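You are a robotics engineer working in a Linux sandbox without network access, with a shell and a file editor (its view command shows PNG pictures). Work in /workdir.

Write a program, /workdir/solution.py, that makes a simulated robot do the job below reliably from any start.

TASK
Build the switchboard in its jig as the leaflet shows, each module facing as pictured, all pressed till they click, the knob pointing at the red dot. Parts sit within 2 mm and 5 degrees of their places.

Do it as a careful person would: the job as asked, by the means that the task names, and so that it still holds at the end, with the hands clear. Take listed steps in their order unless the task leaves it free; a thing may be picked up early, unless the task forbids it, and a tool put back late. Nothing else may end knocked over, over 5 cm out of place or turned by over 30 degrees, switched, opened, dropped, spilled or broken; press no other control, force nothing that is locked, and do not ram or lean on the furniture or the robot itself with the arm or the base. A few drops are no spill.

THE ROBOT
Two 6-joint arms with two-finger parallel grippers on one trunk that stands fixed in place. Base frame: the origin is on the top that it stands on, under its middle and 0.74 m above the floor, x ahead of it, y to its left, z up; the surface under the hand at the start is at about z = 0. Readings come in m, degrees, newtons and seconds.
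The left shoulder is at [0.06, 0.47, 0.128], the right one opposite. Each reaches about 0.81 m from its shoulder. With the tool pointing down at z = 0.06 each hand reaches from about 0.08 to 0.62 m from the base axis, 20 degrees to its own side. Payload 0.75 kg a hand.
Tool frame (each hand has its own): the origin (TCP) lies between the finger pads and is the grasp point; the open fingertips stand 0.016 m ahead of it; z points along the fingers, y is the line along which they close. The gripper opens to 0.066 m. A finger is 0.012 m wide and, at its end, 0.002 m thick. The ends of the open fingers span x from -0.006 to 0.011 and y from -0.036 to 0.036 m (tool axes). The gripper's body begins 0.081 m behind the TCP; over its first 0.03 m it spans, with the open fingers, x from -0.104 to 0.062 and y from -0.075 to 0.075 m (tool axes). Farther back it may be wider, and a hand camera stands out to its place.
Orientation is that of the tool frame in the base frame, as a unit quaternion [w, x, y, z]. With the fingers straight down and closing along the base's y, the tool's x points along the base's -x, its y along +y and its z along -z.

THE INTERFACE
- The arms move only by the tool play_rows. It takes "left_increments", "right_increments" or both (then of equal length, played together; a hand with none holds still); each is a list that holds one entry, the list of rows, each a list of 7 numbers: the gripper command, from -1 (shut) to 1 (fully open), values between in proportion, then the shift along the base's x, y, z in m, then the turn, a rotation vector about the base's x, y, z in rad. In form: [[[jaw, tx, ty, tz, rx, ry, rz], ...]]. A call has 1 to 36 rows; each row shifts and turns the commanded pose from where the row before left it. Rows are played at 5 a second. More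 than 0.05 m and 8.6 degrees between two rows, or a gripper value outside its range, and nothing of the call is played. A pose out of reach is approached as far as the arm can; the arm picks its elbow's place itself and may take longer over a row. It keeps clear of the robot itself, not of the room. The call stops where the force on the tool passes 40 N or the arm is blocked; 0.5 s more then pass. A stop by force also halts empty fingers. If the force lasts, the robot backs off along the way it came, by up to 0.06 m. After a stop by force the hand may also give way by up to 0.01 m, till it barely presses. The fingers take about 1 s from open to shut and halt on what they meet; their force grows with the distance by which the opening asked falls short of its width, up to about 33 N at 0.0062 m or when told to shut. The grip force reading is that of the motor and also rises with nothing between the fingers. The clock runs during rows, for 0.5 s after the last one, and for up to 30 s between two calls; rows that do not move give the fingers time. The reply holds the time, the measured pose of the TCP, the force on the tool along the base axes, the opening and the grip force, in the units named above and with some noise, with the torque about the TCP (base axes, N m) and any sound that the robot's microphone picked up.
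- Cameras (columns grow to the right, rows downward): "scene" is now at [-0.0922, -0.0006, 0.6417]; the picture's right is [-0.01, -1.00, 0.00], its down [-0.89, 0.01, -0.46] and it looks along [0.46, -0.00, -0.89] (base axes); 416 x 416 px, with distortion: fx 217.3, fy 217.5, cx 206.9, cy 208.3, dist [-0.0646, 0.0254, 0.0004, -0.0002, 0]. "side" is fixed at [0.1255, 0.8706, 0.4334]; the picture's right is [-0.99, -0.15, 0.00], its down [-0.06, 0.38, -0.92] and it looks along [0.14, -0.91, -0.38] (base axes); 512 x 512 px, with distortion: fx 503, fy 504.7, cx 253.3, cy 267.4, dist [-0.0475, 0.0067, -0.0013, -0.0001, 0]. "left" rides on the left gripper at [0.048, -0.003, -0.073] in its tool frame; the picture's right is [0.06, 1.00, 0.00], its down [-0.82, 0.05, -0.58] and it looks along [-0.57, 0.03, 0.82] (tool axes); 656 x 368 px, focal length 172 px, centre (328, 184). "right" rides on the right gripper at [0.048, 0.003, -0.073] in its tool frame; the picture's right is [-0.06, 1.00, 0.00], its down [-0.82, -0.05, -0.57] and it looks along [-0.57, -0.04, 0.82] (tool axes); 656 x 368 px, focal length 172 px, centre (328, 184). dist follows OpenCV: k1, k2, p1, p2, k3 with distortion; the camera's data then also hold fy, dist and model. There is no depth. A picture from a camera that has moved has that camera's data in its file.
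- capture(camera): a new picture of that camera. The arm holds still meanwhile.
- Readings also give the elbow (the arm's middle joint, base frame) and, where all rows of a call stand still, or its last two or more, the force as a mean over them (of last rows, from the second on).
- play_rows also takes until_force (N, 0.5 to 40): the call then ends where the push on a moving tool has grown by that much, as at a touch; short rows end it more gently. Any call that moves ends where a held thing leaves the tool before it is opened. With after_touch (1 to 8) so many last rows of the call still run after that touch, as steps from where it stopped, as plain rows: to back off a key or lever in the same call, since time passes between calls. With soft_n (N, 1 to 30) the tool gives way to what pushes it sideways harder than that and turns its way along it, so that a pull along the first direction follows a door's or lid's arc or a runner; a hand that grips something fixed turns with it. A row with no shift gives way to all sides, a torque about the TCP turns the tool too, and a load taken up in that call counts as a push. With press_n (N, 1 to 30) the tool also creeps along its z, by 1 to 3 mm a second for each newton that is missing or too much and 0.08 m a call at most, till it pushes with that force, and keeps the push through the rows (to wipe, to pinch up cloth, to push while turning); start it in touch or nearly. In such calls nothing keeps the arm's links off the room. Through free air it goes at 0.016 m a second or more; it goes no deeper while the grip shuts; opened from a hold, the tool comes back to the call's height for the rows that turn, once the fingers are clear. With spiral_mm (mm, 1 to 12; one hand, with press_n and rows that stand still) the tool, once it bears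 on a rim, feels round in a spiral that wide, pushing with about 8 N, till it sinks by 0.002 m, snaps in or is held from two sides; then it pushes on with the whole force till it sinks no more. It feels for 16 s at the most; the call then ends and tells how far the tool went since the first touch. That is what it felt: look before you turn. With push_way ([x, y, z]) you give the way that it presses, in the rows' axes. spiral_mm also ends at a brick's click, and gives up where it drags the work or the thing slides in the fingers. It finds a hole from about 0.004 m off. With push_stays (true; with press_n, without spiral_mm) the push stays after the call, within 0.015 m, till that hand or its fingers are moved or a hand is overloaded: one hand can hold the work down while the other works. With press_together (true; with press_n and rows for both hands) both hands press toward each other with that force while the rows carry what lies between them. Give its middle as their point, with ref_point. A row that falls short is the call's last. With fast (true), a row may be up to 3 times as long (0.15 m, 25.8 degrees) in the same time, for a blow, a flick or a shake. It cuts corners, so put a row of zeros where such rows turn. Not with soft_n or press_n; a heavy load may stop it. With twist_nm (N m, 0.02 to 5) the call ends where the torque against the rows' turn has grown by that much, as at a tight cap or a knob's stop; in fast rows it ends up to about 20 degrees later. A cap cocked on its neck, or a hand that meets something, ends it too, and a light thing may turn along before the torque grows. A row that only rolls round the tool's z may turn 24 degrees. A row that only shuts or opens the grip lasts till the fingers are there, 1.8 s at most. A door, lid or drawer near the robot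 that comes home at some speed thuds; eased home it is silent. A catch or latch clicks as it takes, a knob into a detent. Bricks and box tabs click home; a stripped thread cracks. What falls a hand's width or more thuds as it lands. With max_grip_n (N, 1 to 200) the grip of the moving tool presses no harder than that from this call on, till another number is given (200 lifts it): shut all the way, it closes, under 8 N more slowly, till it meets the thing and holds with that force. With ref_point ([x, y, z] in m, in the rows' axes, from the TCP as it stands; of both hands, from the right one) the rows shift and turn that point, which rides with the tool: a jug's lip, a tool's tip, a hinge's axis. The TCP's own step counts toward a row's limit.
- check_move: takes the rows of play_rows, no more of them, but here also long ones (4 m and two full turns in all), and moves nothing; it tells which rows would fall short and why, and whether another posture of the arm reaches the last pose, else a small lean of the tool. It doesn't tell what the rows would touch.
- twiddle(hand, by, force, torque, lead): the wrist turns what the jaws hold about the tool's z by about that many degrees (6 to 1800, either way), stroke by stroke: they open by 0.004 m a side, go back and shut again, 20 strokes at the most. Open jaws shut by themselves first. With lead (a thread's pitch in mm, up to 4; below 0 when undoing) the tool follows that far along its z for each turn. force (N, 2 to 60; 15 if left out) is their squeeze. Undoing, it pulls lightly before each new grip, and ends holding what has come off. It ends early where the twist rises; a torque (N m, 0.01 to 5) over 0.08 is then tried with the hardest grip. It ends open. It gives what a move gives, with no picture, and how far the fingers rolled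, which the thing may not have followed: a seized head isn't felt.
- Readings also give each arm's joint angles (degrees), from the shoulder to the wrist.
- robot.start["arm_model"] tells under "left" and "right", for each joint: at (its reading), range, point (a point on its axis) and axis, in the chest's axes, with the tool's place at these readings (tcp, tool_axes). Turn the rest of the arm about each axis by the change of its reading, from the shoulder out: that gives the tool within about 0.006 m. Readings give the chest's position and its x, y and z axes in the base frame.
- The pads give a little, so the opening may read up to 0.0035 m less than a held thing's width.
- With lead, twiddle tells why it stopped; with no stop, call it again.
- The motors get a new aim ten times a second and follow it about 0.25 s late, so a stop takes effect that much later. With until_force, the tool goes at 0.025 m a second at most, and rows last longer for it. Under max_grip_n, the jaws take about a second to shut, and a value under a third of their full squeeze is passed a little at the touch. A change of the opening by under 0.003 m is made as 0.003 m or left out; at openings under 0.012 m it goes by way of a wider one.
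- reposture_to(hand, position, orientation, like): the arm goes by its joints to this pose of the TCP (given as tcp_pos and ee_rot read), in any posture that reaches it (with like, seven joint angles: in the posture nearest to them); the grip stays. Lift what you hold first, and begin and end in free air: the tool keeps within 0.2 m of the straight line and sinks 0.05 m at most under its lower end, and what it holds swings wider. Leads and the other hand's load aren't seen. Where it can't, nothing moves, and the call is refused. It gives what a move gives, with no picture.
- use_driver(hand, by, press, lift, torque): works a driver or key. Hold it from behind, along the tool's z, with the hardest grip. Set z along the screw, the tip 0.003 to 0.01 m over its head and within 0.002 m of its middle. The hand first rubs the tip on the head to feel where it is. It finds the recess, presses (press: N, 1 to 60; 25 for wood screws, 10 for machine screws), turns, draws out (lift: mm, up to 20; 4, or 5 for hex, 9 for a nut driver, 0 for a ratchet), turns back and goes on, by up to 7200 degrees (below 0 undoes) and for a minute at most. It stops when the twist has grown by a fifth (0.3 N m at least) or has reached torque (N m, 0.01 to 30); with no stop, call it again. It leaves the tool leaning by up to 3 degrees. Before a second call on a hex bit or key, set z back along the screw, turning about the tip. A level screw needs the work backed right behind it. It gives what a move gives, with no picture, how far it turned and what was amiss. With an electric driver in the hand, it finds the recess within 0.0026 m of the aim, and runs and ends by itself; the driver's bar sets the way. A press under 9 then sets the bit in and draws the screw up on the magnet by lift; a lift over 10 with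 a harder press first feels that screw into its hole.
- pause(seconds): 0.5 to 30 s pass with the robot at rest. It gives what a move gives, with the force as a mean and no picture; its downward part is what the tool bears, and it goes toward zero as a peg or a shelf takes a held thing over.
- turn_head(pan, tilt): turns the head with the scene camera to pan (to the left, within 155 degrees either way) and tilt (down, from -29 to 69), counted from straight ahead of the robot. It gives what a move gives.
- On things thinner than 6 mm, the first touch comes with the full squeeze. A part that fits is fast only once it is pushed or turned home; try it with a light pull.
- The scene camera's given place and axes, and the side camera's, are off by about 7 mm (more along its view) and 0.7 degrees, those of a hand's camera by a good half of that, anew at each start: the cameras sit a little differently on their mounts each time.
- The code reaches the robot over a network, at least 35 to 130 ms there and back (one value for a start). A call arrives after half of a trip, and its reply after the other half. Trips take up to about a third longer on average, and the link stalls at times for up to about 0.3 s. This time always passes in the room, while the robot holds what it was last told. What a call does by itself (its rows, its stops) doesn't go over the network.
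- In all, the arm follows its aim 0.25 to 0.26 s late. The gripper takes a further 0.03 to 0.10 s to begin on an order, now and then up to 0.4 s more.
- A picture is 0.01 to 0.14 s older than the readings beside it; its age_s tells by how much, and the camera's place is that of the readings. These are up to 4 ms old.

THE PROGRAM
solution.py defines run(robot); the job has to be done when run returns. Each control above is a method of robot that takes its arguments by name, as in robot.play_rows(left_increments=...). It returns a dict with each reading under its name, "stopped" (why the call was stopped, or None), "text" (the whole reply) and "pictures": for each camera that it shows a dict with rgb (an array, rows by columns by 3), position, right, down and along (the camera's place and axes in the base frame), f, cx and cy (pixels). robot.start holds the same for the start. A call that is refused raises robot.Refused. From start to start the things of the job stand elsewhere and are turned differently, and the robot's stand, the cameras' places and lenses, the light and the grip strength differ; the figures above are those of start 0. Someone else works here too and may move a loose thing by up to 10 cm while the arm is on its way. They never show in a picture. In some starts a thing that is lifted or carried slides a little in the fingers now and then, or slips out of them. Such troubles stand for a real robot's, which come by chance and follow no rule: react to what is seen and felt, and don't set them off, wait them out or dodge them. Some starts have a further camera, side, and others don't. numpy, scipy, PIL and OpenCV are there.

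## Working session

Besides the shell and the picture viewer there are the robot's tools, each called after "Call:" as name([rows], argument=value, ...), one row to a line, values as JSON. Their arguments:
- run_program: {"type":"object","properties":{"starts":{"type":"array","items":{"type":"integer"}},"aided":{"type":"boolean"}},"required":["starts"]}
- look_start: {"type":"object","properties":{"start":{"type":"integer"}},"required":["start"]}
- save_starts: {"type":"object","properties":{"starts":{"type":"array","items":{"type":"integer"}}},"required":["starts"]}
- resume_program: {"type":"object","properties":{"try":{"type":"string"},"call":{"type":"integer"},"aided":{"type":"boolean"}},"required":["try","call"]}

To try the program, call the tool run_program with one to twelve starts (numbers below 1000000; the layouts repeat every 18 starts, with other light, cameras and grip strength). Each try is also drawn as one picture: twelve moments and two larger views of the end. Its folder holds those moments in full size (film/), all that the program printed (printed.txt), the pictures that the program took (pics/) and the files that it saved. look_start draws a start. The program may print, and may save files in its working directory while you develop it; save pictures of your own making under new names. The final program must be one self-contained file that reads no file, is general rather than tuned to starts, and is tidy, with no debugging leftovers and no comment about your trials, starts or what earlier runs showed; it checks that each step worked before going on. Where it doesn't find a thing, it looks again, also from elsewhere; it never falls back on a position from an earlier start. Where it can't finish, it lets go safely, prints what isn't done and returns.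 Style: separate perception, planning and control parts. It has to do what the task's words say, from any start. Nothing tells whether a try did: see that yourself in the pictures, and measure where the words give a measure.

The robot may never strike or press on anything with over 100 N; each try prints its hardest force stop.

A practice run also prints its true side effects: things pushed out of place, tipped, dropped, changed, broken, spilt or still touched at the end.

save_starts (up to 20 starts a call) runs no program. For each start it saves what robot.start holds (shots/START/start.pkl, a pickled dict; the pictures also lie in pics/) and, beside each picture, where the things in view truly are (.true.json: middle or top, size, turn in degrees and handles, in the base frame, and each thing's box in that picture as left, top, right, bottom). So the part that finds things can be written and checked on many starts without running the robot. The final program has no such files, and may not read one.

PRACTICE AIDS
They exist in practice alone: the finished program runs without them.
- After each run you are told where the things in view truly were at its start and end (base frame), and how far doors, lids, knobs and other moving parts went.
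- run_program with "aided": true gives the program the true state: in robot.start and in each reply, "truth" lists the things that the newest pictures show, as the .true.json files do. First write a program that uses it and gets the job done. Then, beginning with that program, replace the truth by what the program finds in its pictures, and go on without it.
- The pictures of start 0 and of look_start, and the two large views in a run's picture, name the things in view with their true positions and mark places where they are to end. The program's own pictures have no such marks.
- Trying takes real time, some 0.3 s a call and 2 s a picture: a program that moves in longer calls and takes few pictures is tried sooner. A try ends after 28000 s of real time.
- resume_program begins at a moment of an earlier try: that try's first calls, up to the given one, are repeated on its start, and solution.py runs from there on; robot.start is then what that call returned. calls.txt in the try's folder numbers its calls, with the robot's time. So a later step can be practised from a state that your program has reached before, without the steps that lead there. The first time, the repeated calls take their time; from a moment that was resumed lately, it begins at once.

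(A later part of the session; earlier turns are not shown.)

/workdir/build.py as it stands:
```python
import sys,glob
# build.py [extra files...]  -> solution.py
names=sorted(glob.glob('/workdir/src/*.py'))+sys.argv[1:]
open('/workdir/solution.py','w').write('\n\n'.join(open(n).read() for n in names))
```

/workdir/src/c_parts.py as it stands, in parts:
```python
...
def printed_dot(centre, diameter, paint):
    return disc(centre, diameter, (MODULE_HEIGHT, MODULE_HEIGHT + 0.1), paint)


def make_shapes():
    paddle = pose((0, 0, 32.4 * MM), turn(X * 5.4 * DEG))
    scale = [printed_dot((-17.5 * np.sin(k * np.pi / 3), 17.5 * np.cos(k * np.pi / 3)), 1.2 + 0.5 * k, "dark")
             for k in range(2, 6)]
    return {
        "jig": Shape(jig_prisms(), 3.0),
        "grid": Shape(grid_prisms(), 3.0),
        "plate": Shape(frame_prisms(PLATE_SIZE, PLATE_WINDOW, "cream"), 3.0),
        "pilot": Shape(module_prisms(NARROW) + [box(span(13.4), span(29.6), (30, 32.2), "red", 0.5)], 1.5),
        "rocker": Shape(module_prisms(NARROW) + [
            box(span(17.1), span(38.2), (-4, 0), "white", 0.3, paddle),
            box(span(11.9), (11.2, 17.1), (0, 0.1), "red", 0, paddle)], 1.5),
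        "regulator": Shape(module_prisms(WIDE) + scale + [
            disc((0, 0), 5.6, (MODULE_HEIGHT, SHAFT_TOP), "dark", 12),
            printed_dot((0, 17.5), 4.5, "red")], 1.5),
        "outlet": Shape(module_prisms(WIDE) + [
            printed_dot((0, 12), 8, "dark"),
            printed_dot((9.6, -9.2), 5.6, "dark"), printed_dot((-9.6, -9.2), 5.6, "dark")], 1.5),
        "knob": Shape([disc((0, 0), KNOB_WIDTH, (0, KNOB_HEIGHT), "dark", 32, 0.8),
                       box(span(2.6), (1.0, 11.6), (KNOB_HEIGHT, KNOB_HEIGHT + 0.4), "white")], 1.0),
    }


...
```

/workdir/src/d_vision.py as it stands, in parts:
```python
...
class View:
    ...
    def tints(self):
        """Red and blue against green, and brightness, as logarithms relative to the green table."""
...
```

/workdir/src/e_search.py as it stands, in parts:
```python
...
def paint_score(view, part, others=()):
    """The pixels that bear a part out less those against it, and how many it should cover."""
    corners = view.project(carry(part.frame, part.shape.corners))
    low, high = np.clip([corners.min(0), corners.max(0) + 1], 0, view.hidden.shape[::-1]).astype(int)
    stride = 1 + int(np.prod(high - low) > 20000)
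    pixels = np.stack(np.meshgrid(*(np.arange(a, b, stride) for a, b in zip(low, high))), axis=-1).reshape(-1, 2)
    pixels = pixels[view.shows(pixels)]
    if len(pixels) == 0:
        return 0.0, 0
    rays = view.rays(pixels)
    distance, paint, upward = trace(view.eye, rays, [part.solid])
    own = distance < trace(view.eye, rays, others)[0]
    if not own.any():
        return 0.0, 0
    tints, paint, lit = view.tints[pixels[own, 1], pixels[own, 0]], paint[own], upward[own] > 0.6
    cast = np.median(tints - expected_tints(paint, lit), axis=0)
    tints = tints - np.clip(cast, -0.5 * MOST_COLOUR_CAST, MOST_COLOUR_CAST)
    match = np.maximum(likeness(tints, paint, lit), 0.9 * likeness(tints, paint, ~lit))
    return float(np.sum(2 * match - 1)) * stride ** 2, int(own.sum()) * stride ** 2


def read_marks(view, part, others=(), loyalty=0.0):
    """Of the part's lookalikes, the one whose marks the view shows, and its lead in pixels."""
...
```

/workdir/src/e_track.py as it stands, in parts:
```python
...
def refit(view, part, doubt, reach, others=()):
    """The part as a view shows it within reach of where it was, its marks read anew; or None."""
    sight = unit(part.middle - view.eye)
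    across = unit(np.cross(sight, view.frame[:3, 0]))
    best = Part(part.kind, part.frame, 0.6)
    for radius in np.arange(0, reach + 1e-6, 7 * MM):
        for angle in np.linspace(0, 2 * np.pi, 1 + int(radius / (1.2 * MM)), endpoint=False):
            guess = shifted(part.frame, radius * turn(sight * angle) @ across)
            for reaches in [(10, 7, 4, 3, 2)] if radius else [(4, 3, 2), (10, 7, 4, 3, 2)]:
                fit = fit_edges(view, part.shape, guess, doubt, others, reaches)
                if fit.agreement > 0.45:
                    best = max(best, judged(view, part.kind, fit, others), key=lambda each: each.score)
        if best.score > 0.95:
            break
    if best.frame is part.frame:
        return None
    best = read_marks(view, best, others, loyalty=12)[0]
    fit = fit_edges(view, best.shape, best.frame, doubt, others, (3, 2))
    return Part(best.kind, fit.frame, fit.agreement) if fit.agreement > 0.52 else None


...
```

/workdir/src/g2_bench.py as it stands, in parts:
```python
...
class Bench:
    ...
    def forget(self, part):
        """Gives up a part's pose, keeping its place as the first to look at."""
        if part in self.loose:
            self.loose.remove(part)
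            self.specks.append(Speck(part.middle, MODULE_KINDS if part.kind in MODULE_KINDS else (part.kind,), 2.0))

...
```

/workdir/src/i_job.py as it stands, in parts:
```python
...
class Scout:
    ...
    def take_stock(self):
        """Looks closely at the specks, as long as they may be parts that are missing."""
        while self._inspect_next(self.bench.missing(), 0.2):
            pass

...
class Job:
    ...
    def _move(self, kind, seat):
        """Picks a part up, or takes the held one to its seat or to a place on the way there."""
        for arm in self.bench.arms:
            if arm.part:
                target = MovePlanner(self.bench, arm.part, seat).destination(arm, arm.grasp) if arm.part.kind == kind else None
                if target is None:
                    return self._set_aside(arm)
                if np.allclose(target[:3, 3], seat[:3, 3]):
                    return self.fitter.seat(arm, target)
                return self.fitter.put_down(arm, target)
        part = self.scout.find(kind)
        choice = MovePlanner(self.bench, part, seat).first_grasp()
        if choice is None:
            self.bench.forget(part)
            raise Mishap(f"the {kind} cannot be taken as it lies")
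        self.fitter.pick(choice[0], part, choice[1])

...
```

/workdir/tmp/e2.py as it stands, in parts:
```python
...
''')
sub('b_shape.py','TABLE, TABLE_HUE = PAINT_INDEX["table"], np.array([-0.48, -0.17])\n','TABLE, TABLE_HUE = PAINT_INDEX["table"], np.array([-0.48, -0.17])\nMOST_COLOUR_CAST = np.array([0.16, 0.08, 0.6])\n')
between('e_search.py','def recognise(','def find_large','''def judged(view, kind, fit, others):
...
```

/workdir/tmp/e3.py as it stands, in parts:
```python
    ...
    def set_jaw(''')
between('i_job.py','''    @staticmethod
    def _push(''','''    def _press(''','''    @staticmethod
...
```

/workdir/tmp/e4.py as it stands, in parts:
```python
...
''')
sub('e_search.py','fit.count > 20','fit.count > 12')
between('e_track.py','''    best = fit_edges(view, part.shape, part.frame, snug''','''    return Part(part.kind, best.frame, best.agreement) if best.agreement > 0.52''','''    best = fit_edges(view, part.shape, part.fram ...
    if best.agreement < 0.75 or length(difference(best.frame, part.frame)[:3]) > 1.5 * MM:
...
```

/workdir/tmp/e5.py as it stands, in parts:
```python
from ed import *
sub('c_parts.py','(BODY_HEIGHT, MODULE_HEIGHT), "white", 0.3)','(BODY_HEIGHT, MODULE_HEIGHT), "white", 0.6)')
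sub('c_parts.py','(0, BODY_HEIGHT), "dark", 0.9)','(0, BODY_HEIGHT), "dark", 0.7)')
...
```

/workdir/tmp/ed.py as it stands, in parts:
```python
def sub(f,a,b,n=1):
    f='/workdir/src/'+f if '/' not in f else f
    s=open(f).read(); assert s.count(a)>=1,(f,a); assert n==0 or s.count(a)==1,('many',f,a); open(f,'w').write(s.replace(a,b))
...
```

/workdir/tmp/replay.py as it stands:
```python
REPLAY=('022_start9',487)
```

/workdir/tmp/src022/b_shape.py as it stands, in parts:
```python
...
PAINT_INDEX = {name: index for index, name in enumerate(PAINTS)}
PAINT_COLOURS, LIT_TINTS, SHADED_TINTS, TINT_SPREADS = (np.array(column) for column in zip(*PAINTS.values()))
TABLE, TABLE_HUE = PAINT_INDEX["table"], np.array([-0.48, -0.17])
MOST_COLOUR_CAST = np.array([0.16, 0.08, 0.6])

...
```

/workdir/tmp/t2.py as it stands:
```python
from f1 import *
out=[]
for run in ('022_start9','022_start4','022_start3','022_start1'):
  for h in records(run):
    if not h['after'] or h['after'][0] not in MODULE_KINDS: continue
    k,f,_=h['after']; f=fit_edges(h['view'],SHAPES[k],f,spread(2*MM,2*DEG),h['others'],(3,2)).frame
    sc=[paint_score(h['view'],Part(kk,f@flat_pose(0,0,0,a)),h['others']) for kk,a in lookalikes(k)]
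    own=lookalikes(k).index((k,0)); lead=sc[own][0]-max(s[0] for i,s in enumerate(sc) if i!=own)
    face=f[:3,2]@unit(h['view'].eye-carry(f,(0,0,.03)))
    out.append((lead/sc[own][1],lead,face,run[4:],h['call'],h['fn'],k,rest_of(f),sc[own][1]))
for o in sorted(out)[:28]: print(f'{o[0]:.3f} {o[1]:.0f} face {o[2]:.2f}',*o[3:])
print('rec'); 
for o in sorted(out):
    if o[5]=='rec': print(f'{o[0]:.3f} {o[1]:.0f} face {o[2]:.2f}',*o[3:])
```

View /workdir/tmp/a.png

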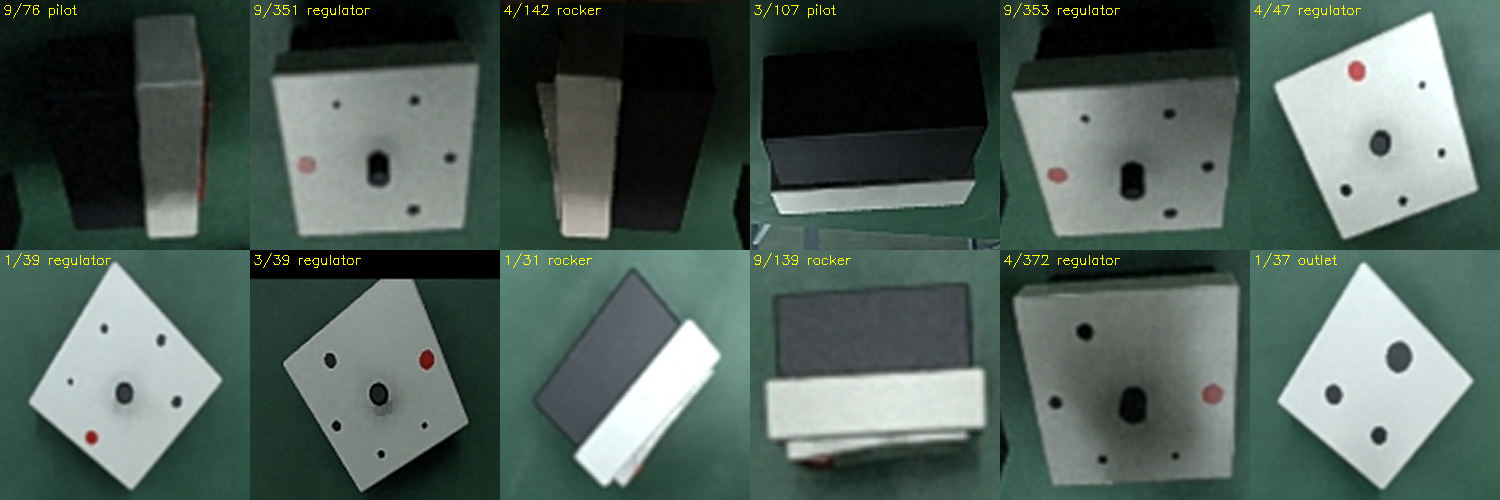

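```bash
cd /workdir/tmp; cat > e7.py <<'EOF'
from ed import *
sub('c_parts.py','''    scale = [printed_dot((-17.5 * np.sin(k * np.pi / 3), 17.5 * np.cos(k * np.pi / 3)), 1.2 + 0.5 * k, "dark")
             for k in range(2, 6)]''','''    scale = [printed_dot((17.5 * np.sin(k * np.pi / 3), 17.5 * np.cos(k * np.pi / 3)), 1.4 + 0.45 * k, "dark")
             for k in range(1, 5)]''')
sub('e_search.py','''    return float(np.sum(2 * match - 1))''','''    redness = np.clip((tints[:, 0] - LIT_TINTS[WHITE, 0] - 0.15) / 0.2, 0, 1)
    match = np.where(paint == RED, 2 * redness - 0.5, np.where(paint == WHITE, match - redness, match))
    return float(np.sum(2 * match - 1))''')
sub('b_shape.py','''TABLE, TABLE_HUE = PAINT_INDEX["table"], np.array([-0.48, -0.17])
MOST_COLOUR_CAST = np.array([0.16, 0.08, 0.6])''','''TABLE, WHITE, RED = (PAINT_INDEX[name] for name in ("table", "white", "red"))
TABLE_HUE, MOST_COLOUR_CAST = np.array([-0.48, -0.17]), np.array([0.16, 0.08, 0.6])''')
sub('e_track.py','''    best = read_marks(view, best, others, loyalty=12)[0]
''','''    if best.frame[:3, 2] @ sight < -0.4:
        best = read_marks(view, best, others, loyalty=12)[0]
''')
EOF
python3 e7.py; sed -i 's/sorted(out)\[:28\]/sorted(out)[:14]/; s/if o\[5\]==.rec.:/if o[5]=="rec" and (o[0]<.03 or o[6]=="regulator"):/' t2.py; python3 t2.py;  python3 f1.py 022_start9 022_start1 > f1a.txt & python3 f1.py 022_start4 022_start3; wait; cat f1a.txt
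```

```text
-0.002 -7 face -0.08 start4 142 refit rocker right side 3854
-0.001 -5 face -0.07 start9 76 refit pilot left side 3678
0.000 0 face -0.87 start3 107 refit pilot left side 5633
0.000 0 face -0.81 start3 105 refit pilot left side 3164
0.001 3 face -0.08 start4 140 refit rocker right side 2418
0.004 12 face 0.84 start9 351 refit regulator upright 3458
0.013 31 face 0.18 start9 139 refit rocker right side 2476
0.013 75 face 0.74 start9 353 refit regulator upright 5856
0.014 32 face -0.06 start1 31 rec rocker right side 2317
0.016 50 face 0.97 start4 370 refit regulator upright 3107
0.018 76 face 0.96 start4 406 refit regulator upright 4133
0.019 102 face 0.92 start4 372 refit regulator upright 5257
0.020 88 face 1.00 start1 39 rec regulator upright 4334
0.022 85 face 0.98 start9 39 rec regulator upright 3914
rec
0.014 32 face -0.06 start1 31 rec rocker right side 2317
0.020 88 face 1.00 start1 39 rec regulator upright 4334
0.022 85 face 0.98 start9 39 rec regulator upright 3914
0.023 47 face 0.10 start1 41 rec rocker right side 2092
0.023 59 face 0.02 start9 47 rec rocker right side 2592
0.023 99 face 0.99 start4 47 rec regulator upright 4328
0.023 52 face 0.09 start1 224 rec rocker right side 2247
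0.024 53 face 0.09 start1 221 rec rocker right side 2241
0.024 61 face 0.09 start4 43 rec rocker right side 2510
0.024 53 face 0.10 start1 230 rec rocker right side 2158
0.025 74 face -0.07 start9 37 rec rocker right side 2965
0.025 57 face 0.09 start1 233 rec rocker right side 2244
0.026 57 face 0.10 start1 236 rec rocker right side 2219
0.026 58 face 0.09 start1 218 rec rocker right side 2251
0.026 59 face 0.09 start1 227 rec rocker right side 2241
0.029 97 face -0.01 start3 41 rec rocker right side 3401
0.030 119 face -0.10 start4 35 rec rocker right side 4017
0.034 217 face 1.00 start3 39 rec regulator upright 6332
022_start4 second-look rms [0.476 0.402 0.375 0.677 0.644 0.237] score 0.958 0.84 rec 1.31
022_start3 93 pilot NONE True True
022_start3 216 rocker second 0.68 [ 0.2 -0.3  0.8 -2.7 -0.7 -0. ]
022_start3 second-look rms [0.659 0.264 0.453 0.803 1.228 0.146] score 0.911 0.68 rec 1.22
022_start9 94 pilot  0.74 [-1.6  0.9  2.1 -0.   0.1 -1.2]
022_start9 491 plate second 0.94 [-0.4  3.9  2.  -0.3  2.7 -0.1]
022_start9 507 plate second 0.85 [-0.5  3.1  2.4 -0.4  5.1 -0. ]
022_start9 523 plate second 0.98 [ 0.7 -4.  -2.4 -0.1  0.4  0.2]
022_start9 531 plate second 0.89 [ 0.2 -3.1 -2.3 -0.1  1.   0. ]
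022_start9 second-look rms [0.406 1.448 0.96  1.123 1.491 0.592] score 0.939 0.74 rec 1.29
022_start1 second-look rms [0.274 0.348 0.563 1.086 0.866 0.087] score 0.927 0.77 rec 1.27
```

```bash
cd /workdir/tmp; cat > e8.py <<'EOF'
from ed import *
sub('e_search.py','''    redness = np.clip((tints[:, 0] - LIT_TINTS[WHITE, 0] - 0.15) / 0.2, 0, 1)
    match = np.where(paint == RED, 2 * redness - 0.5, np.where(paint == WHITE, match - redness, match))
''','''    if (paint == WHITE).any():
        redness = np.clip((tints[:, 0] - np.median(tints[paint == WHITE, 0]) - 0.08) / 0.15, 0, 1)
        match = np.where(paint == RED, 1.7 * redness - 0.2, np.where(paint == WHITE, match - redness ** 2, match))
''')
sub('i_job.py','''        if choice is None:
            self.bench.forget(part)
''','''        if choice is None:
            self.bench.forget(part)
            self.scout.take_stock()
''')
EOF
python3 e8.py; python3 t2.py | head -24;  python3 f1.py 022_start9 022_start1 > f1a.txt & python3 f1.py 022_start4 022_start3 | grep rms; wait; grep "rms\|differs" f1a.txt
```

```text
-0.002 -7 face -0.08 start4 142 refit rocker right side 3854
0.000 0 face -0.87 start3 107 refit pilot left side 5633
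0.000 0 face -0.81 start3 105 refit pilot left side 3164
0.001 3 face -0.08 start4 140 refit rocker right side 2418
0.005 19 face 0.84 start9 351 refit regulator upright 3458
0.014 32 face -0.06 start1 31 rec rocker right side 2317
0.015 86 face 0.74 start9 353 refit regulator upright 5856
0.019 58 face 0.97 start4 370 refit regulator upright 3107
0.019 77 face 0.96 start4 406 refit regulator upright 4133
0.021 91 face 1.00 start1 39 rec regulator upright 4334
0.021 52 face 0.18 start9 139 refit rocker right side 2476
0.021 48 face 0.09 start1 224 rec rocker right side 2247
0.022 121 face -0.39 start3 216 refit rocker right side 5620
0.022 114 face 0.92 start4 372 refit regulator upright 5257
rec
0.014 32 face -0.06 start1 31 rec rocker right side 2317
0.021 91 face 1.00 start1 39 rec regulator upright 4334
0.021 48 face 0.09 start1 224 rec rocker right side 2247
0.022 46 face 0.10 start1 41 rec rocker right side 2092
0.022 88 face 0.98 start9 39 rec regulator upright 3914
0.023 59 face 0.02 start9 47 rec rocker right side 2592
0.024 105 face 0.99 start4 47 rec regulator upright 4328
0.025 74 face -0.07 start9 37 rec rocker right side 2965
0.025 55 face 0.10 start1 230 rec rocker right side 2158
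022_start4 second-look rms [0.476 0.402 0.375 0.677 0.644 0.237] score 0.958 0.84 rec 1.31
022_start3 second-look rms [0.659 0.264 0.453 0.803 1.228 0.146] score 0.911 0.68 rec 1.22
022_start9 second-look rms [0.406 1.448 0.96  1.123 1.491 0.589] score 0.939 0.74 rec 1.29
022_start1 second-look rms [0.274 0.348 0.563 1.086 0.866 0.087] score 0.927 0.77 rec 1.28
```

```bash
cd /workdir && cat b.sh && ls src tmp | head -100 && wc -l src/* && grep -n "MAX_CALLS" tmp/rec.py
```

```text
#!/bin/bash
# b.sh [run call [experiment.py]] : development build; with arguments, for resume_program from a snapshot
cd /workdir
if [ -n "$1" ]; then echo "REPLAY=('$1',$2)" > tmp/replay.py; else echo "REPLAY=None" > tmp/replay.py; fi
python3 build.py tmp/rec.py tmp/replay.py tmp/dev.py $3 && python3 -c "import ast;ast.parse(open('solution.py').read())"
src:
a_head.py
b_shape.py
c_parts.py
d_vision.py
e_search.py
e_track.py
f_chain.py
g1_planning.py
g2_bench.py
h_arm.py
i_job.py

tmp:
P.pkl
a.png
an.py
b.png
b1.py
b2.py
c1.py
c2.py
c3.py
c4.py
c5.py
calls.py
dev.py
dump.py
dv.py
e1.py
e2.py
e3.py
e4.py
e5.py
e6.py
e7.py
e8.py
ed.py
f1.py
f1a.txt
fits.pkl
h1.py
h1a.txt
h2.py
hd.py
k1.py
k2.py
k3.npy
k3.py
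k4.py
keep
kin.py
kobs.pkl
lib0.py
m.py
m0.png
m1.png
m2.png
mont.py
o1
o2
off.py
off.txt
off_022_start1.txt
off_022_start3.txt
off_022_start4.txt
off_022_start9.txt
ov.py
p1.py
p2.py
pm.py
pr.py
pv.py
r1.py
r2.py
rd.py
rec.py
replay.py
s1.py
s2.py
s3.py
shp.py
sn.py
src022
t1.py
t10.py
t2.py
t3.py
t4.py
t5.py
t6.py
t7.py
t8.py
t9.py
txt.py
x1.py
xlib.py
z2.py
zoom.py
    87 src/a_head.py
   145 src/b_shape.py
   112 src/c_parts.py
   216 src/d_vision.py
   230 src/e_search.py
    64 src/e_track.py
   105 src/f_chain.py
   391 src/g1_planning.py
    77 src/g2_bench.py
   139 src/h_arm.py
   443 src/i_job.py
  2009 total
2:MAX_CALLS, MAX_WALL = 750, 1500
28:            if s.fresh > MAX_CALLS or time.time() - s.t0 > MAX_WALL: raise SystemExit('dev limit')
```

```bash
cd /workdir && cat src/i_job.py
```

```text
# ======================================================================================
# Control: taking the hands about the bench
# ======================================================================================

class Driver:
    """Moves one arm at a time along clear routes, the other one parked."""

    def __init__(self, bench):
        self.bench = bench

    def travel(self, arm, goal, opening=None):
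        for other in self.bench.arms:
            if other is not arm:
                self.park(other)
        self._drive(arm, goal, arm.jaw if opening is None else opening)

    def park(self, arm):
        if not arm.parked:
            self._drive(arm, pose(arm.chain.shoulder * (1, 1, 0) + (0.25, 0, 0.26), DOWN), arm.jaw)
            arm.parked = True

    def back_off(self, arm, way, distance):
        arm.go(shifted(arm.tool, way * distance), stride=12 * MM)

    def _drive(self, arm, goal, opening):
        load = part_balls(arm.part.shape, inverse(arm.grasp.tool)) if arm.part else None
        path = self.bench.room(arm, arm.part).route(goal, max(opening, arm.opening), load)
        if path is None:
            raise Mishap("no clear way")
        arm.jaw, arm.parked = opening, False
        arm.follow_joints(path, rest=1)


# ======================================================================================
# Control: looking for things
# ======================================================================================

HEAD_POSES = ((0, 62), (-25, 55), (25, 55), (0, 48), (0, 69))
TIME_ALLOWED = 2400.0


class Scout:
    """Takes pictures and keeps the bench's knowledge up to date with them."""

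    def __init__(self, robot, bench, driver):
        self.robot, self.bench, self.driver = robot, bench, driver
        self.examined = []

    def find_jig(self):
        for head in HEAD_POSES:
            view = self._scene(*head)
            jig = find_large(view, "jig", (0.28, 0, 0), 0.35)
            leaflet = find_leaflet(view, jig.frame) if jig else None
            if leaflet is not None:
                self.bench.set_jig(jig, leaflet)
                self.bench.places = self._take_in(view).table_places(0.03)
                return
        raise Unfinished("the jig and its leaflet were not found")

    def calibrate(self, arm):
        """Learns how the arm and its camera differ from their readings, by views of the jig."""
        jig, best_mount = self.bench.jig, 0.0
        for tool in calibration_poses(self.bench.room(arm), jig.frame):
            self.driver.travel(arm, tool, FULL_OPENING)
            picture = arm.capture()
            if not arm.model.sightings and best_mount < 0.9:
                mount, agreement = find_mount(picture, arm.stated_mount, arm.opening)
                if agreement > best_mount:
                    arm.mount, best_mount = mount, agreement
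                if best_mount < 0.7:
                    continue
            view = arm.view(picture)
            fit = find_jig_closely(view, jig.frame, rough=len(arm.model.sightings) < 2)
            if fit.agreement > 0.7:
                doubt = np.linalg.inv(fit.information + np.linalg.inv(spread(0.05, 20 * DEG))) + spread(0.6 * MM, 0.25 * DEG)
                arm.model.learn(arm.joints, inverse(arm.tool) @ fit.frame, jig.frame, doubt)

    def take_stock(self):
        """Looks closely at the specks, as long as they may be parts that are missing."""
        while self._inspect_next(self.bench.missing(), 0.2):
            pass

    def find(self, kind):
        """A loose part of a kind: the nearest known one, or else one that further looks turn up."""
        searches, self.examined = self._searches(), []
        while max(arm.clock for arm in self.bench.arms) < TIME_ALLOWED:
            parts = [part for part in self.bench.loose if part.kind == kind]
            if parts:
                return min(parts, key=lambda part: length(part.middle - self.bench.jig.middle))
            if not self._inspect_next({kind}, 0.1) and not next(searches, False):
                raise Unfinished(f"the {kind} was not found")
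        raise Unfinished("the job has taken too long")

    def track(self, arm, part, reach):
        """Looks at a part before the hand. Tells whether it is much as it was thought to be."""
        doubt = spread(4 * MM + reach / 2, 1.5 * DEG, 6 * DEG, 5 * MM)
        seen = refit(arm.look(), Part(part.kind, settled(part.frame)), doubt, reach, self.bench.solids(part))
        if seen is None:
            self.bench.forget(part)
            raise Mishap(f"the {part.kind} is not where it was")
        change = difference(seen.frame, part.frame)
        as_thought = seen.kind == part.kind and length(change[:3]) < 15 * MM and length(change[3:]) < 12 * DEG
        part.kind, part.frame = seen.kind, seen.frame
        return as_thought

    def check_hold(self, arm, view, others):
        """Measures how the part sits in the fingers."""
        part = arm.part
        part.frame = arm.tool @ inverse(arm.grasp.tool)
        seen = refit_held(view, part, arm.tool, others) if arm.has_hold else None
        if seen is None:
            arm.grasp = Grasp(arm.grasp.tool, arm.grasp.width, arm.grasp.opening, ())
            raise Mishap(f"the {part.kind} is not in the fingers as it should be")
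        part.frame = seen.frame
        arm.grasp = grasp_as_held(part.kind, inverse(part.frame) @ arm.tool)

    def sight(self, arm, part, board):
        """Looks at a part at the board, held or not. Gives the board's pose as this picture has it."""
        view, shape = arm.look(), self.bench.board_shape
        if arm.part:
            self.check_hold(arm, view, [(shape, board)])
        fit = fit_edges(view, shape, board, spread(4 * MM, 1 * DEG), [part.solid], (9, 6, 4, 2))
        if fit.agreement < 0.5:
            raise Mishap("the board is not seen clearly")
        if not arm.part:
            guess = Part(part.kind, fit.frame @ inverse(board) @ part.frame)
            seen = refit(view, guess, spread(1 * MM, 1.5 * DEG, height=4 * MM), 7 * MM, [(shape, fit.frame)])
            if seen is None:
                self.bench.forget(part)
                raise Mishap(f"the {part.kind} is not seen on the board")
            part.kind, part.frame = seen.kind, seen.frame
        return fit.frame

    def _scene(self, pan, tilt):
        for arm in self.bench.arms:
            self.driver.park(arm)
        self.robot.turn_head(pan=pan, tilt=tilt)
        return View(self.robot.capture(camera="scene")["pictures"]["scene"])

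    def _take_in(self, view):
        """Notes the large parts and the specks in a view of the whole table."""
        for kind in sorted(self.bench.missing() & {"grid", "plate"}):
            part = find_large(view, kind, (0.25, 0, 0), 0.55)
            self.bench.loose += [part] if part else []
        top = TopView(view, self.bench.cover())
        self.bench.specks, self.examined = [speck for speck in self.bench.specks if speck.score > 1], []
        self._note_specks(top)
        return top

    def _note_specks(self, top):
        """Adds the specks that are neither known parts, nor examined, nor noted more clearly already."""
        settled_places = self.examined + [part.middle for part in self.bench.loose if part.shape.radius < 0.05]
        for kinds, specks in ((MODULE_KINDS, top.light_specks()), (("knob",), top.dark_specks())):
            for score, place in specks:
                twins = [speck for speck in self.bench.specks if speck.kinds == kinds and length(speck.middle - place) < 0.035]
                if all(length((other - place)[:2]) > 0.028 for other in settled_places) and all(
                        twin.score < score for twin in twins):
                    self.bench.specks = [speck for speck in self.bench.specks if speck not in twins]
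                    self.bench.specks.append(Speck(place, kinds, min(score, 1.0)))

    def _searches(self):
        """Ever wider ways of turning up specks."""
        for head in HEAD_POSES[:3]:
            self._take_in(self._scene(*head))
            yield True
        for part in [part for part in self.bench.loose if part.kind in MODULE_KINDS]:
            self.bench.forget(part)
        yield True
        spots = []
        for place in sorted(self.bench.places, key=lambda place: length(place - self.bench.jig.middle)):
            spots += [place] if all(length(place - spot) > 0.14 for spot in spots) else []
        for spot in spots:
            self.bench.specks.append(Speck(spot, tuple(self.bench.missing()), 0.15))
            yield True

    def _inspect_next(self, kinds, least_score):
        """Looks at the likeliest speck that may be of these kinds. Tells whether there was one."""
        specks = [speck for speck in self.bench.specks if kinds & set(speck.kinds) and speck.score > least_score]
        if not specks:
            return False
        active = [arm.tool[:3, 3] for arm in self.bench.arms if not arm.parked] or [self.bench.jig.middle]
        speck = max(specks, key=lambda speck: min(speck.score, 0.4) + (speck.score > 1) - 0.3 * length(speck.middle - active[0]))
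        look = look_pose([self.bench.room(arm) for arm in self.bench.arms], speck.middle)
        try:
            if look is not None:
                self.driver.travel(*look, FULL_OPENING)
        finally:
            self.bench.specks.remove(speck)
            self.examined.append(speck.middle)
        if look is not None:
            self._examine(look[0].look(), speck)
        return True

    def _examine(self, view, speck):
        """Recognises what lies at and round a speck in a hand camera's view."""
        for kind in sorted(self.bench.missing() & set(speck.kinds) & {"grid", "plate"}):
            part = recognise(view, [kind], speck.middle, 0.13, self.bench.solids())
            self.bench.loose += [part] if part else []
        low, high = speck.middle[:2] - 0.2, speck.middle[:2] + 0.2
        top = TopView(view, self.bench.cover(), low, high)
        for kinds, found in ((MODULE_KINDS, top.light_specks()), (("knob",), top.dark_specks())):
            for _, place in sorted(found, key=lambda each: -each[0]):
                taken = any(part.hull.distance(place + 0.01 * Z) < 5 * MM for part in self.bench.loose)
                if length(place - speck.middle) < 0.06 and not taken and self.bench.missing() & set(kinds):
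                    part = recognise(view, kinds, place, 0.02, self.bench.solids())
                    if part:
                        self.bench.loose.append(part)
                        self.bench.specks = [other for other in self.bench.specks if other.score > 1
                                             or length((other.middle - part.middle)[:2]) > 0.03]
        self._note_specks(TopView(view, self.bench.cover(), low, high))


# ======================================================================================
# Control: handling the parts
# ======================================================================================

HARDEST_PUSH, HARDEST_READING = 36.0, 34.0
AIM_OFFSETS = np.array([(0, 0, 0), (0, 0, -1.5), (1.3, 0, -1), (-1.3, 0, -1), (0, 0, 1)]) * MM
PRESS_OPENINGS = {"grid": 56 * MM, "plate": 64 * MM, "knob": 14 * MM, **dict.fromkeys(MODULE_KINDS, 39 * MM)}


class Fitter:
    """Picks parts up, puts them down, and seats them."""

    def __init__(self, bench, driver, scout):
        self.bench, self.driver, self.scout = bench, driver, scout

    def pick(self, arm, part, grasp):
        """Takes the part, unless it turns out to lie otherwise than the grasp was planned for."""
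        self.driver.travel(arm, part.frame @ grasp.tool @ pose(-STANDOFF * Z), grasp.opening)
        if not self.scout.track(arm, part, 21 * MM):
            return
        arm.go(part.frame @ grasp.tool @ pose(-22 * MM * Z), stride=12 * MM, rest=1)
        if not self.scout.track(arm, part, 7 * MM):
            self.driver.back_off(arm, -arm.tool[:3, 2], STANDOFF / 2)
            return
        arm.go(part.frame @ grasp.tool, stride=4 * MM, rest=1)
        arm.set_jaw(0)
        if abs(arm.opening - grasp.width) > 5 * MM:
            arm.set_jaw(grasp.opening)
            raise Mishap(f"the fingers missed the {part.kind}")
        arm.part, arm.grasp = part, grasp.as_taken(inverse(part.frame) @ arm.tool)
        arm.go(self.bench.room(arm).raised(arm.tool, LIFT), stride=10 * MM, rest=1)
        self.scout.check_hold(arm, arm.look(), self.bench.solids(part))

    def put_down(self, arm, frame):
        """Lowers the held part at a resting pose until the table bears it, and lets go."""
        part = arm.part
        self.driver.travel(arm, self.bench.room(arm).raised(frame @ arm.grasp.tool, LIFT))
        if not arm.has_hold:
            raise Mishap(f"the {part.kind} has left the fingers")
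        arm.go(shifted(frame @ arm.grasp.tool, 10 * MM * Z), stride=7 * MM)
        start = arm.tool
        for drop in np.arange(3, 28, 3) * MM:
            arm.follow([shifted(start, (1.5 * MM - drop) * Z), shifted(start, -drop * Z)], free=False)
            if arm.tool[2, 3] - (start[2, 3] - drop) > 2.2 * MM:
                break
        part.frame = settled(arm.tool @ inverse(arm.grasp.tool))
        self._let_go(arm, arm.grasp.opening)
        self.driver.back_off(arm, -arm.tool[:3, 2], STANDOFF)

    def seat(self, arm, seat):
        """Leads the held part into its seat, presses it home and makes sure of it."""
        part, board = arm.part, self.bench.jig.frame
        in_board, clicks = inverse(board) @ seat, arm.clicks
        above = self.bench.room(arm).raised(seat @ arm.grasp.tool, CARRYING_HEIGHT - seat[2, 3])
        self.driver.travel(arm, above)
        board = self._enter(arm, in_board, board)
        if part.kind != "plate":
            self._push(arm, board @ in_board @ arm.grasp.tool, 3 if part.kind == "grid" else HARDEST_PUSH)
        part.frame = board @ in_board
        self._let_go(arm, arm.opening + (4 if part.kind == "plate" else 10) * MM)
        self.driver.back_off(arm, Z, LIFT)
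        for _ in range(3):
            if arm.clicks > clicks:
                break
            board = self.scout.sight(arm, part, board)
            offset = difference(inverse(board @ in_board) @ part.frame, np.eye(4))
            if length(offset[:2]) > 4 * MM or length(offset[3:]) > 10 * DEG or offset[2] > ENTRIES[part.kind].rim * MM:
                raise Mishap(f"the {part.kind} is not in its seat")
            if part.kind == "grid" and offset[2] < 2 * MM:
                break
            board = self._press(arm, part, in_board, board)
        else:
            if arm.clicks == clicks:
                raise Mishap(f"the {part.kind} does not click home")
        self.bench.add_fitted(part, seat)

    def _enter(self, arm, in_board, board):
        """Tries until the held part is well into its seat. Gives the board's pose as last seen."""
        part, kind = arm.part, arm.part.kind
        board = self._sight_held(arm, board)
        _, way = ENTRIES[kind].best_way(self.bench.room(arm, part, at_board=True), board @ in_board, arm.grasp)
        for offset in AIM_OFFSETS:
            aimed = in_board @ shifted(way, offset)
            for _ in range(3):
                arm.go(board @ aimed[0] @ arm.grasp.tool, stride=8 * MM)
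                arm.go(board @ aimed[1] @ arm.grasp.tool, stride=4 * MM, rest=1)
                board = self._sight_held(arm, board)
                if length(difference(board @ aimed[1], part.frame)[:3]) < 4 * MM:
                    break
            for stage in aimed[2:Entry.FREE_KEYS]:
                arm.go(board @ stage @ arm.grasp.tool, stride=2.5 * MM)
            arm.follow(board @ aimed[Entry.FREE_KEYS:] @ arm.grasp.tool, rest=1, free=False)
            board = self._sight_held(arm, board)
            reached = difference(inverse(board @ in_board) @ part.frame, way[-1])
            if reached[2] < 4 * MM and length(reached[:2]) < 3.5 * MM:
                return board
            arm.go(shifted(arm.tool, (way[1] - way[-1])[2, 3] * Z), stride=4 * MM)
        raise Mishap(f"the {kind} does not enter its seat")

    def _sight_held(self, arm, board):
        """Looks at the held part and the board, and makes sure that the hold will still do."""
        kind, before = arm.part.kind, arm.grasp.tool
        board = self.scout.sight(arm, arm.part, board)
        if not arm.grasp.seat_turns or length(difference(arm.grasp.tool, before)[3:]) > 30 * DEG:
            raise Mishap(f"the {kind} is not held fit for seating")
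        return board

    @staticmethod
    def _push(arm, home, hardest):
        """Takes the tool down to its home pose and bears down ever harder, until a click or a force limit."""
        clicks = arm.clicks
        if arm.tool[2, 3] > home[2, 3] + 3 * MM:
            arm.go(shifted(home, 1 * MM * Z), stride=2.5 * MM, free=False)
        for force in np.arange(3, hardest + 1, 3):
            if arm.clicks > clicks or arm.force[2] > HARDEST_READING:
                break
            arm.bear(home, [force - 1.5, force])

    def _press(self, arm, part, in_board, board):
        """Presses a part that lies in its seat home with both fingertips."""
        top = pose((0, 0, (MODULE_HEIGHT * MM if part.kind in MODULE_KINDS else 2 * part.shape.half[2])))
        rotation = (inverse(board @ in_board) @ arm.tool)[:3, :3]
        tips = min((pose(rotation=spin(2, flip) @ DOWN) for flip in (0, np.pi)), key=lambda tip: -tip[0, 0] * rotation[0, 0])
        home = in_board @ top @ tips @ inverse(PINCH)
        arm.jaw = PRESS_OPENINGS[part.kind]
        arm.go(shifted(board @ home, 25 * MM * Z), stride=10 * MM, rest=3)
        board = self.scout.sight(arm, part, board)
        arm.go(shifted(board @ home, 10 * MM * Z), stride=5 * MM)
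        self._push(arm, board @ home, HARDEST_PUSH)
        self.driver.back_off(arm, Z, LIFT)
        return board

    @staticmethod
    def _let_go(arm, opening):
        arm.follow([arm.tool], free=False)
        arm.part, arm.grasp = None, None
        arm.set_jaw(opening)


# ======================================================================================
# The job
# ======================================================================================

MOST_MOVES, MOST_MISHAPS = 12, 8


class Job:
    def __init__(self, robot):
        self.bench = Bench([Arm(robot, side) for side in ("left", "right")])
        self.driver = Driver(self.bench)
        self.scout = Scout(robot, self.bench, self.driver)
        self.fitter = Fitter(self.bench, self.driver, self.scout)

    def build(self):
        self._persist(self.scout.find_jig)
        for arm in self.bench.arms:
            self._persist(self.scout.calibrate, arm)
        self._persist(self.scout.take_stock)
        for kind, x, z in STEPS:
            self._persist(self._fit, kind, self.bench.jig.frame @ pose((x * MM, 0, z * MM)))

    def stand_back(self):
        """Puts down what is still held and takes both hands clear."""
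        for arm in self.bench.arms:
            with suppress(Unfinished):
                self._persist(lambda: arm.part and self._set_aside(arm), tries=3)
            with suppress(Unfinished):
                self._persist(self.driver.park, arm, tries=3)

    def _persist(self, action, *arguments, tries=MOST_MISHAPS):
        """Carries an action out, beginning it again after each mishap."""
        for _ in range(tries):
            try:
                return action(*arguments)
            except Mishap as mishap:
                print("Mishap:", mishap)
                with suppress(Mishap):
                    self._recover()
        raise Unfinished("too many mishaps")

    def _fit(self, kind, seat):
        """Makes moves until one more part is fitted."""
        count = len(self.bench.fitted)
        for _ in range(MOST_MOVES):
            self._move(kind, seat)
            if len(self.bench.fitted) > count:
                return
        raise Mishap(f"the {kind} is not getting to its seat")

    def _move(self, kind, seat):
        """Picks a part up, or takes the held one to its seat or to a place on the way there."""
        for arm in self.bench.arms:
            if arm.part:
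                target = MovePlanner(self.bench, arm.part, seat).destination(arm, arm.grasp) if arm.part.kind == kind else None
                if target is None:
                    return self._set_aside(arm)
                if np.allclose(target[:3, 3], seat[:3, 3]):
                    return self.fitter.seat(arm, target)
                return self.fitter.put_down(arm, target)
        part = self.scout.find(kind)
        choice = MovePlanner(self.bench, part, seat).first_grasp()
        if choice is None:
            self.bench.forget(part)
            self.scout.take_stock()
            raise Mishap(f"the {kind} cannot be taken as it lies")
        self.fitter.pick(choice[0], part, choice[1])

    def _set_aside(self, arm):
        target = MovePlanner(self.bench, arm.part, arm.tool).resting_pose(arm, arm.grasp)
        if target is None:
            raise Unfinished(f"there is no place for the {arm.part.kind}")
        self.fitter.put_down(arm, target)

    def _recover(self):
        """Notes a part that has left the fingers, and gets the working hand up and clear."""
        for arm in self.bench.arms:
            if arm.part and not arm.has_hold:
                arm.part.frame = arm.tool @ inverse(arm.grasp.tool)
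                self.bench.forget(arm.part)
                arm.part, arm.grasp = None, None
            if not arm.parked and arm.tool[2, 3] < 0.11:
                arm.go(self.bench.room(arm).raised(arm.tool, min(0.12 - arm.tool[2, 3], 0.07)), stride=10 * MM)


def run(robot):
    job = Job(robot)
    try:
        job.build()
    except Unfinished as reason:
        print("Not done:", ", ".join(step[0] for step in STEPS[len(job.bench.fitted):]), f"({reason})")
    job.stand_back()
```

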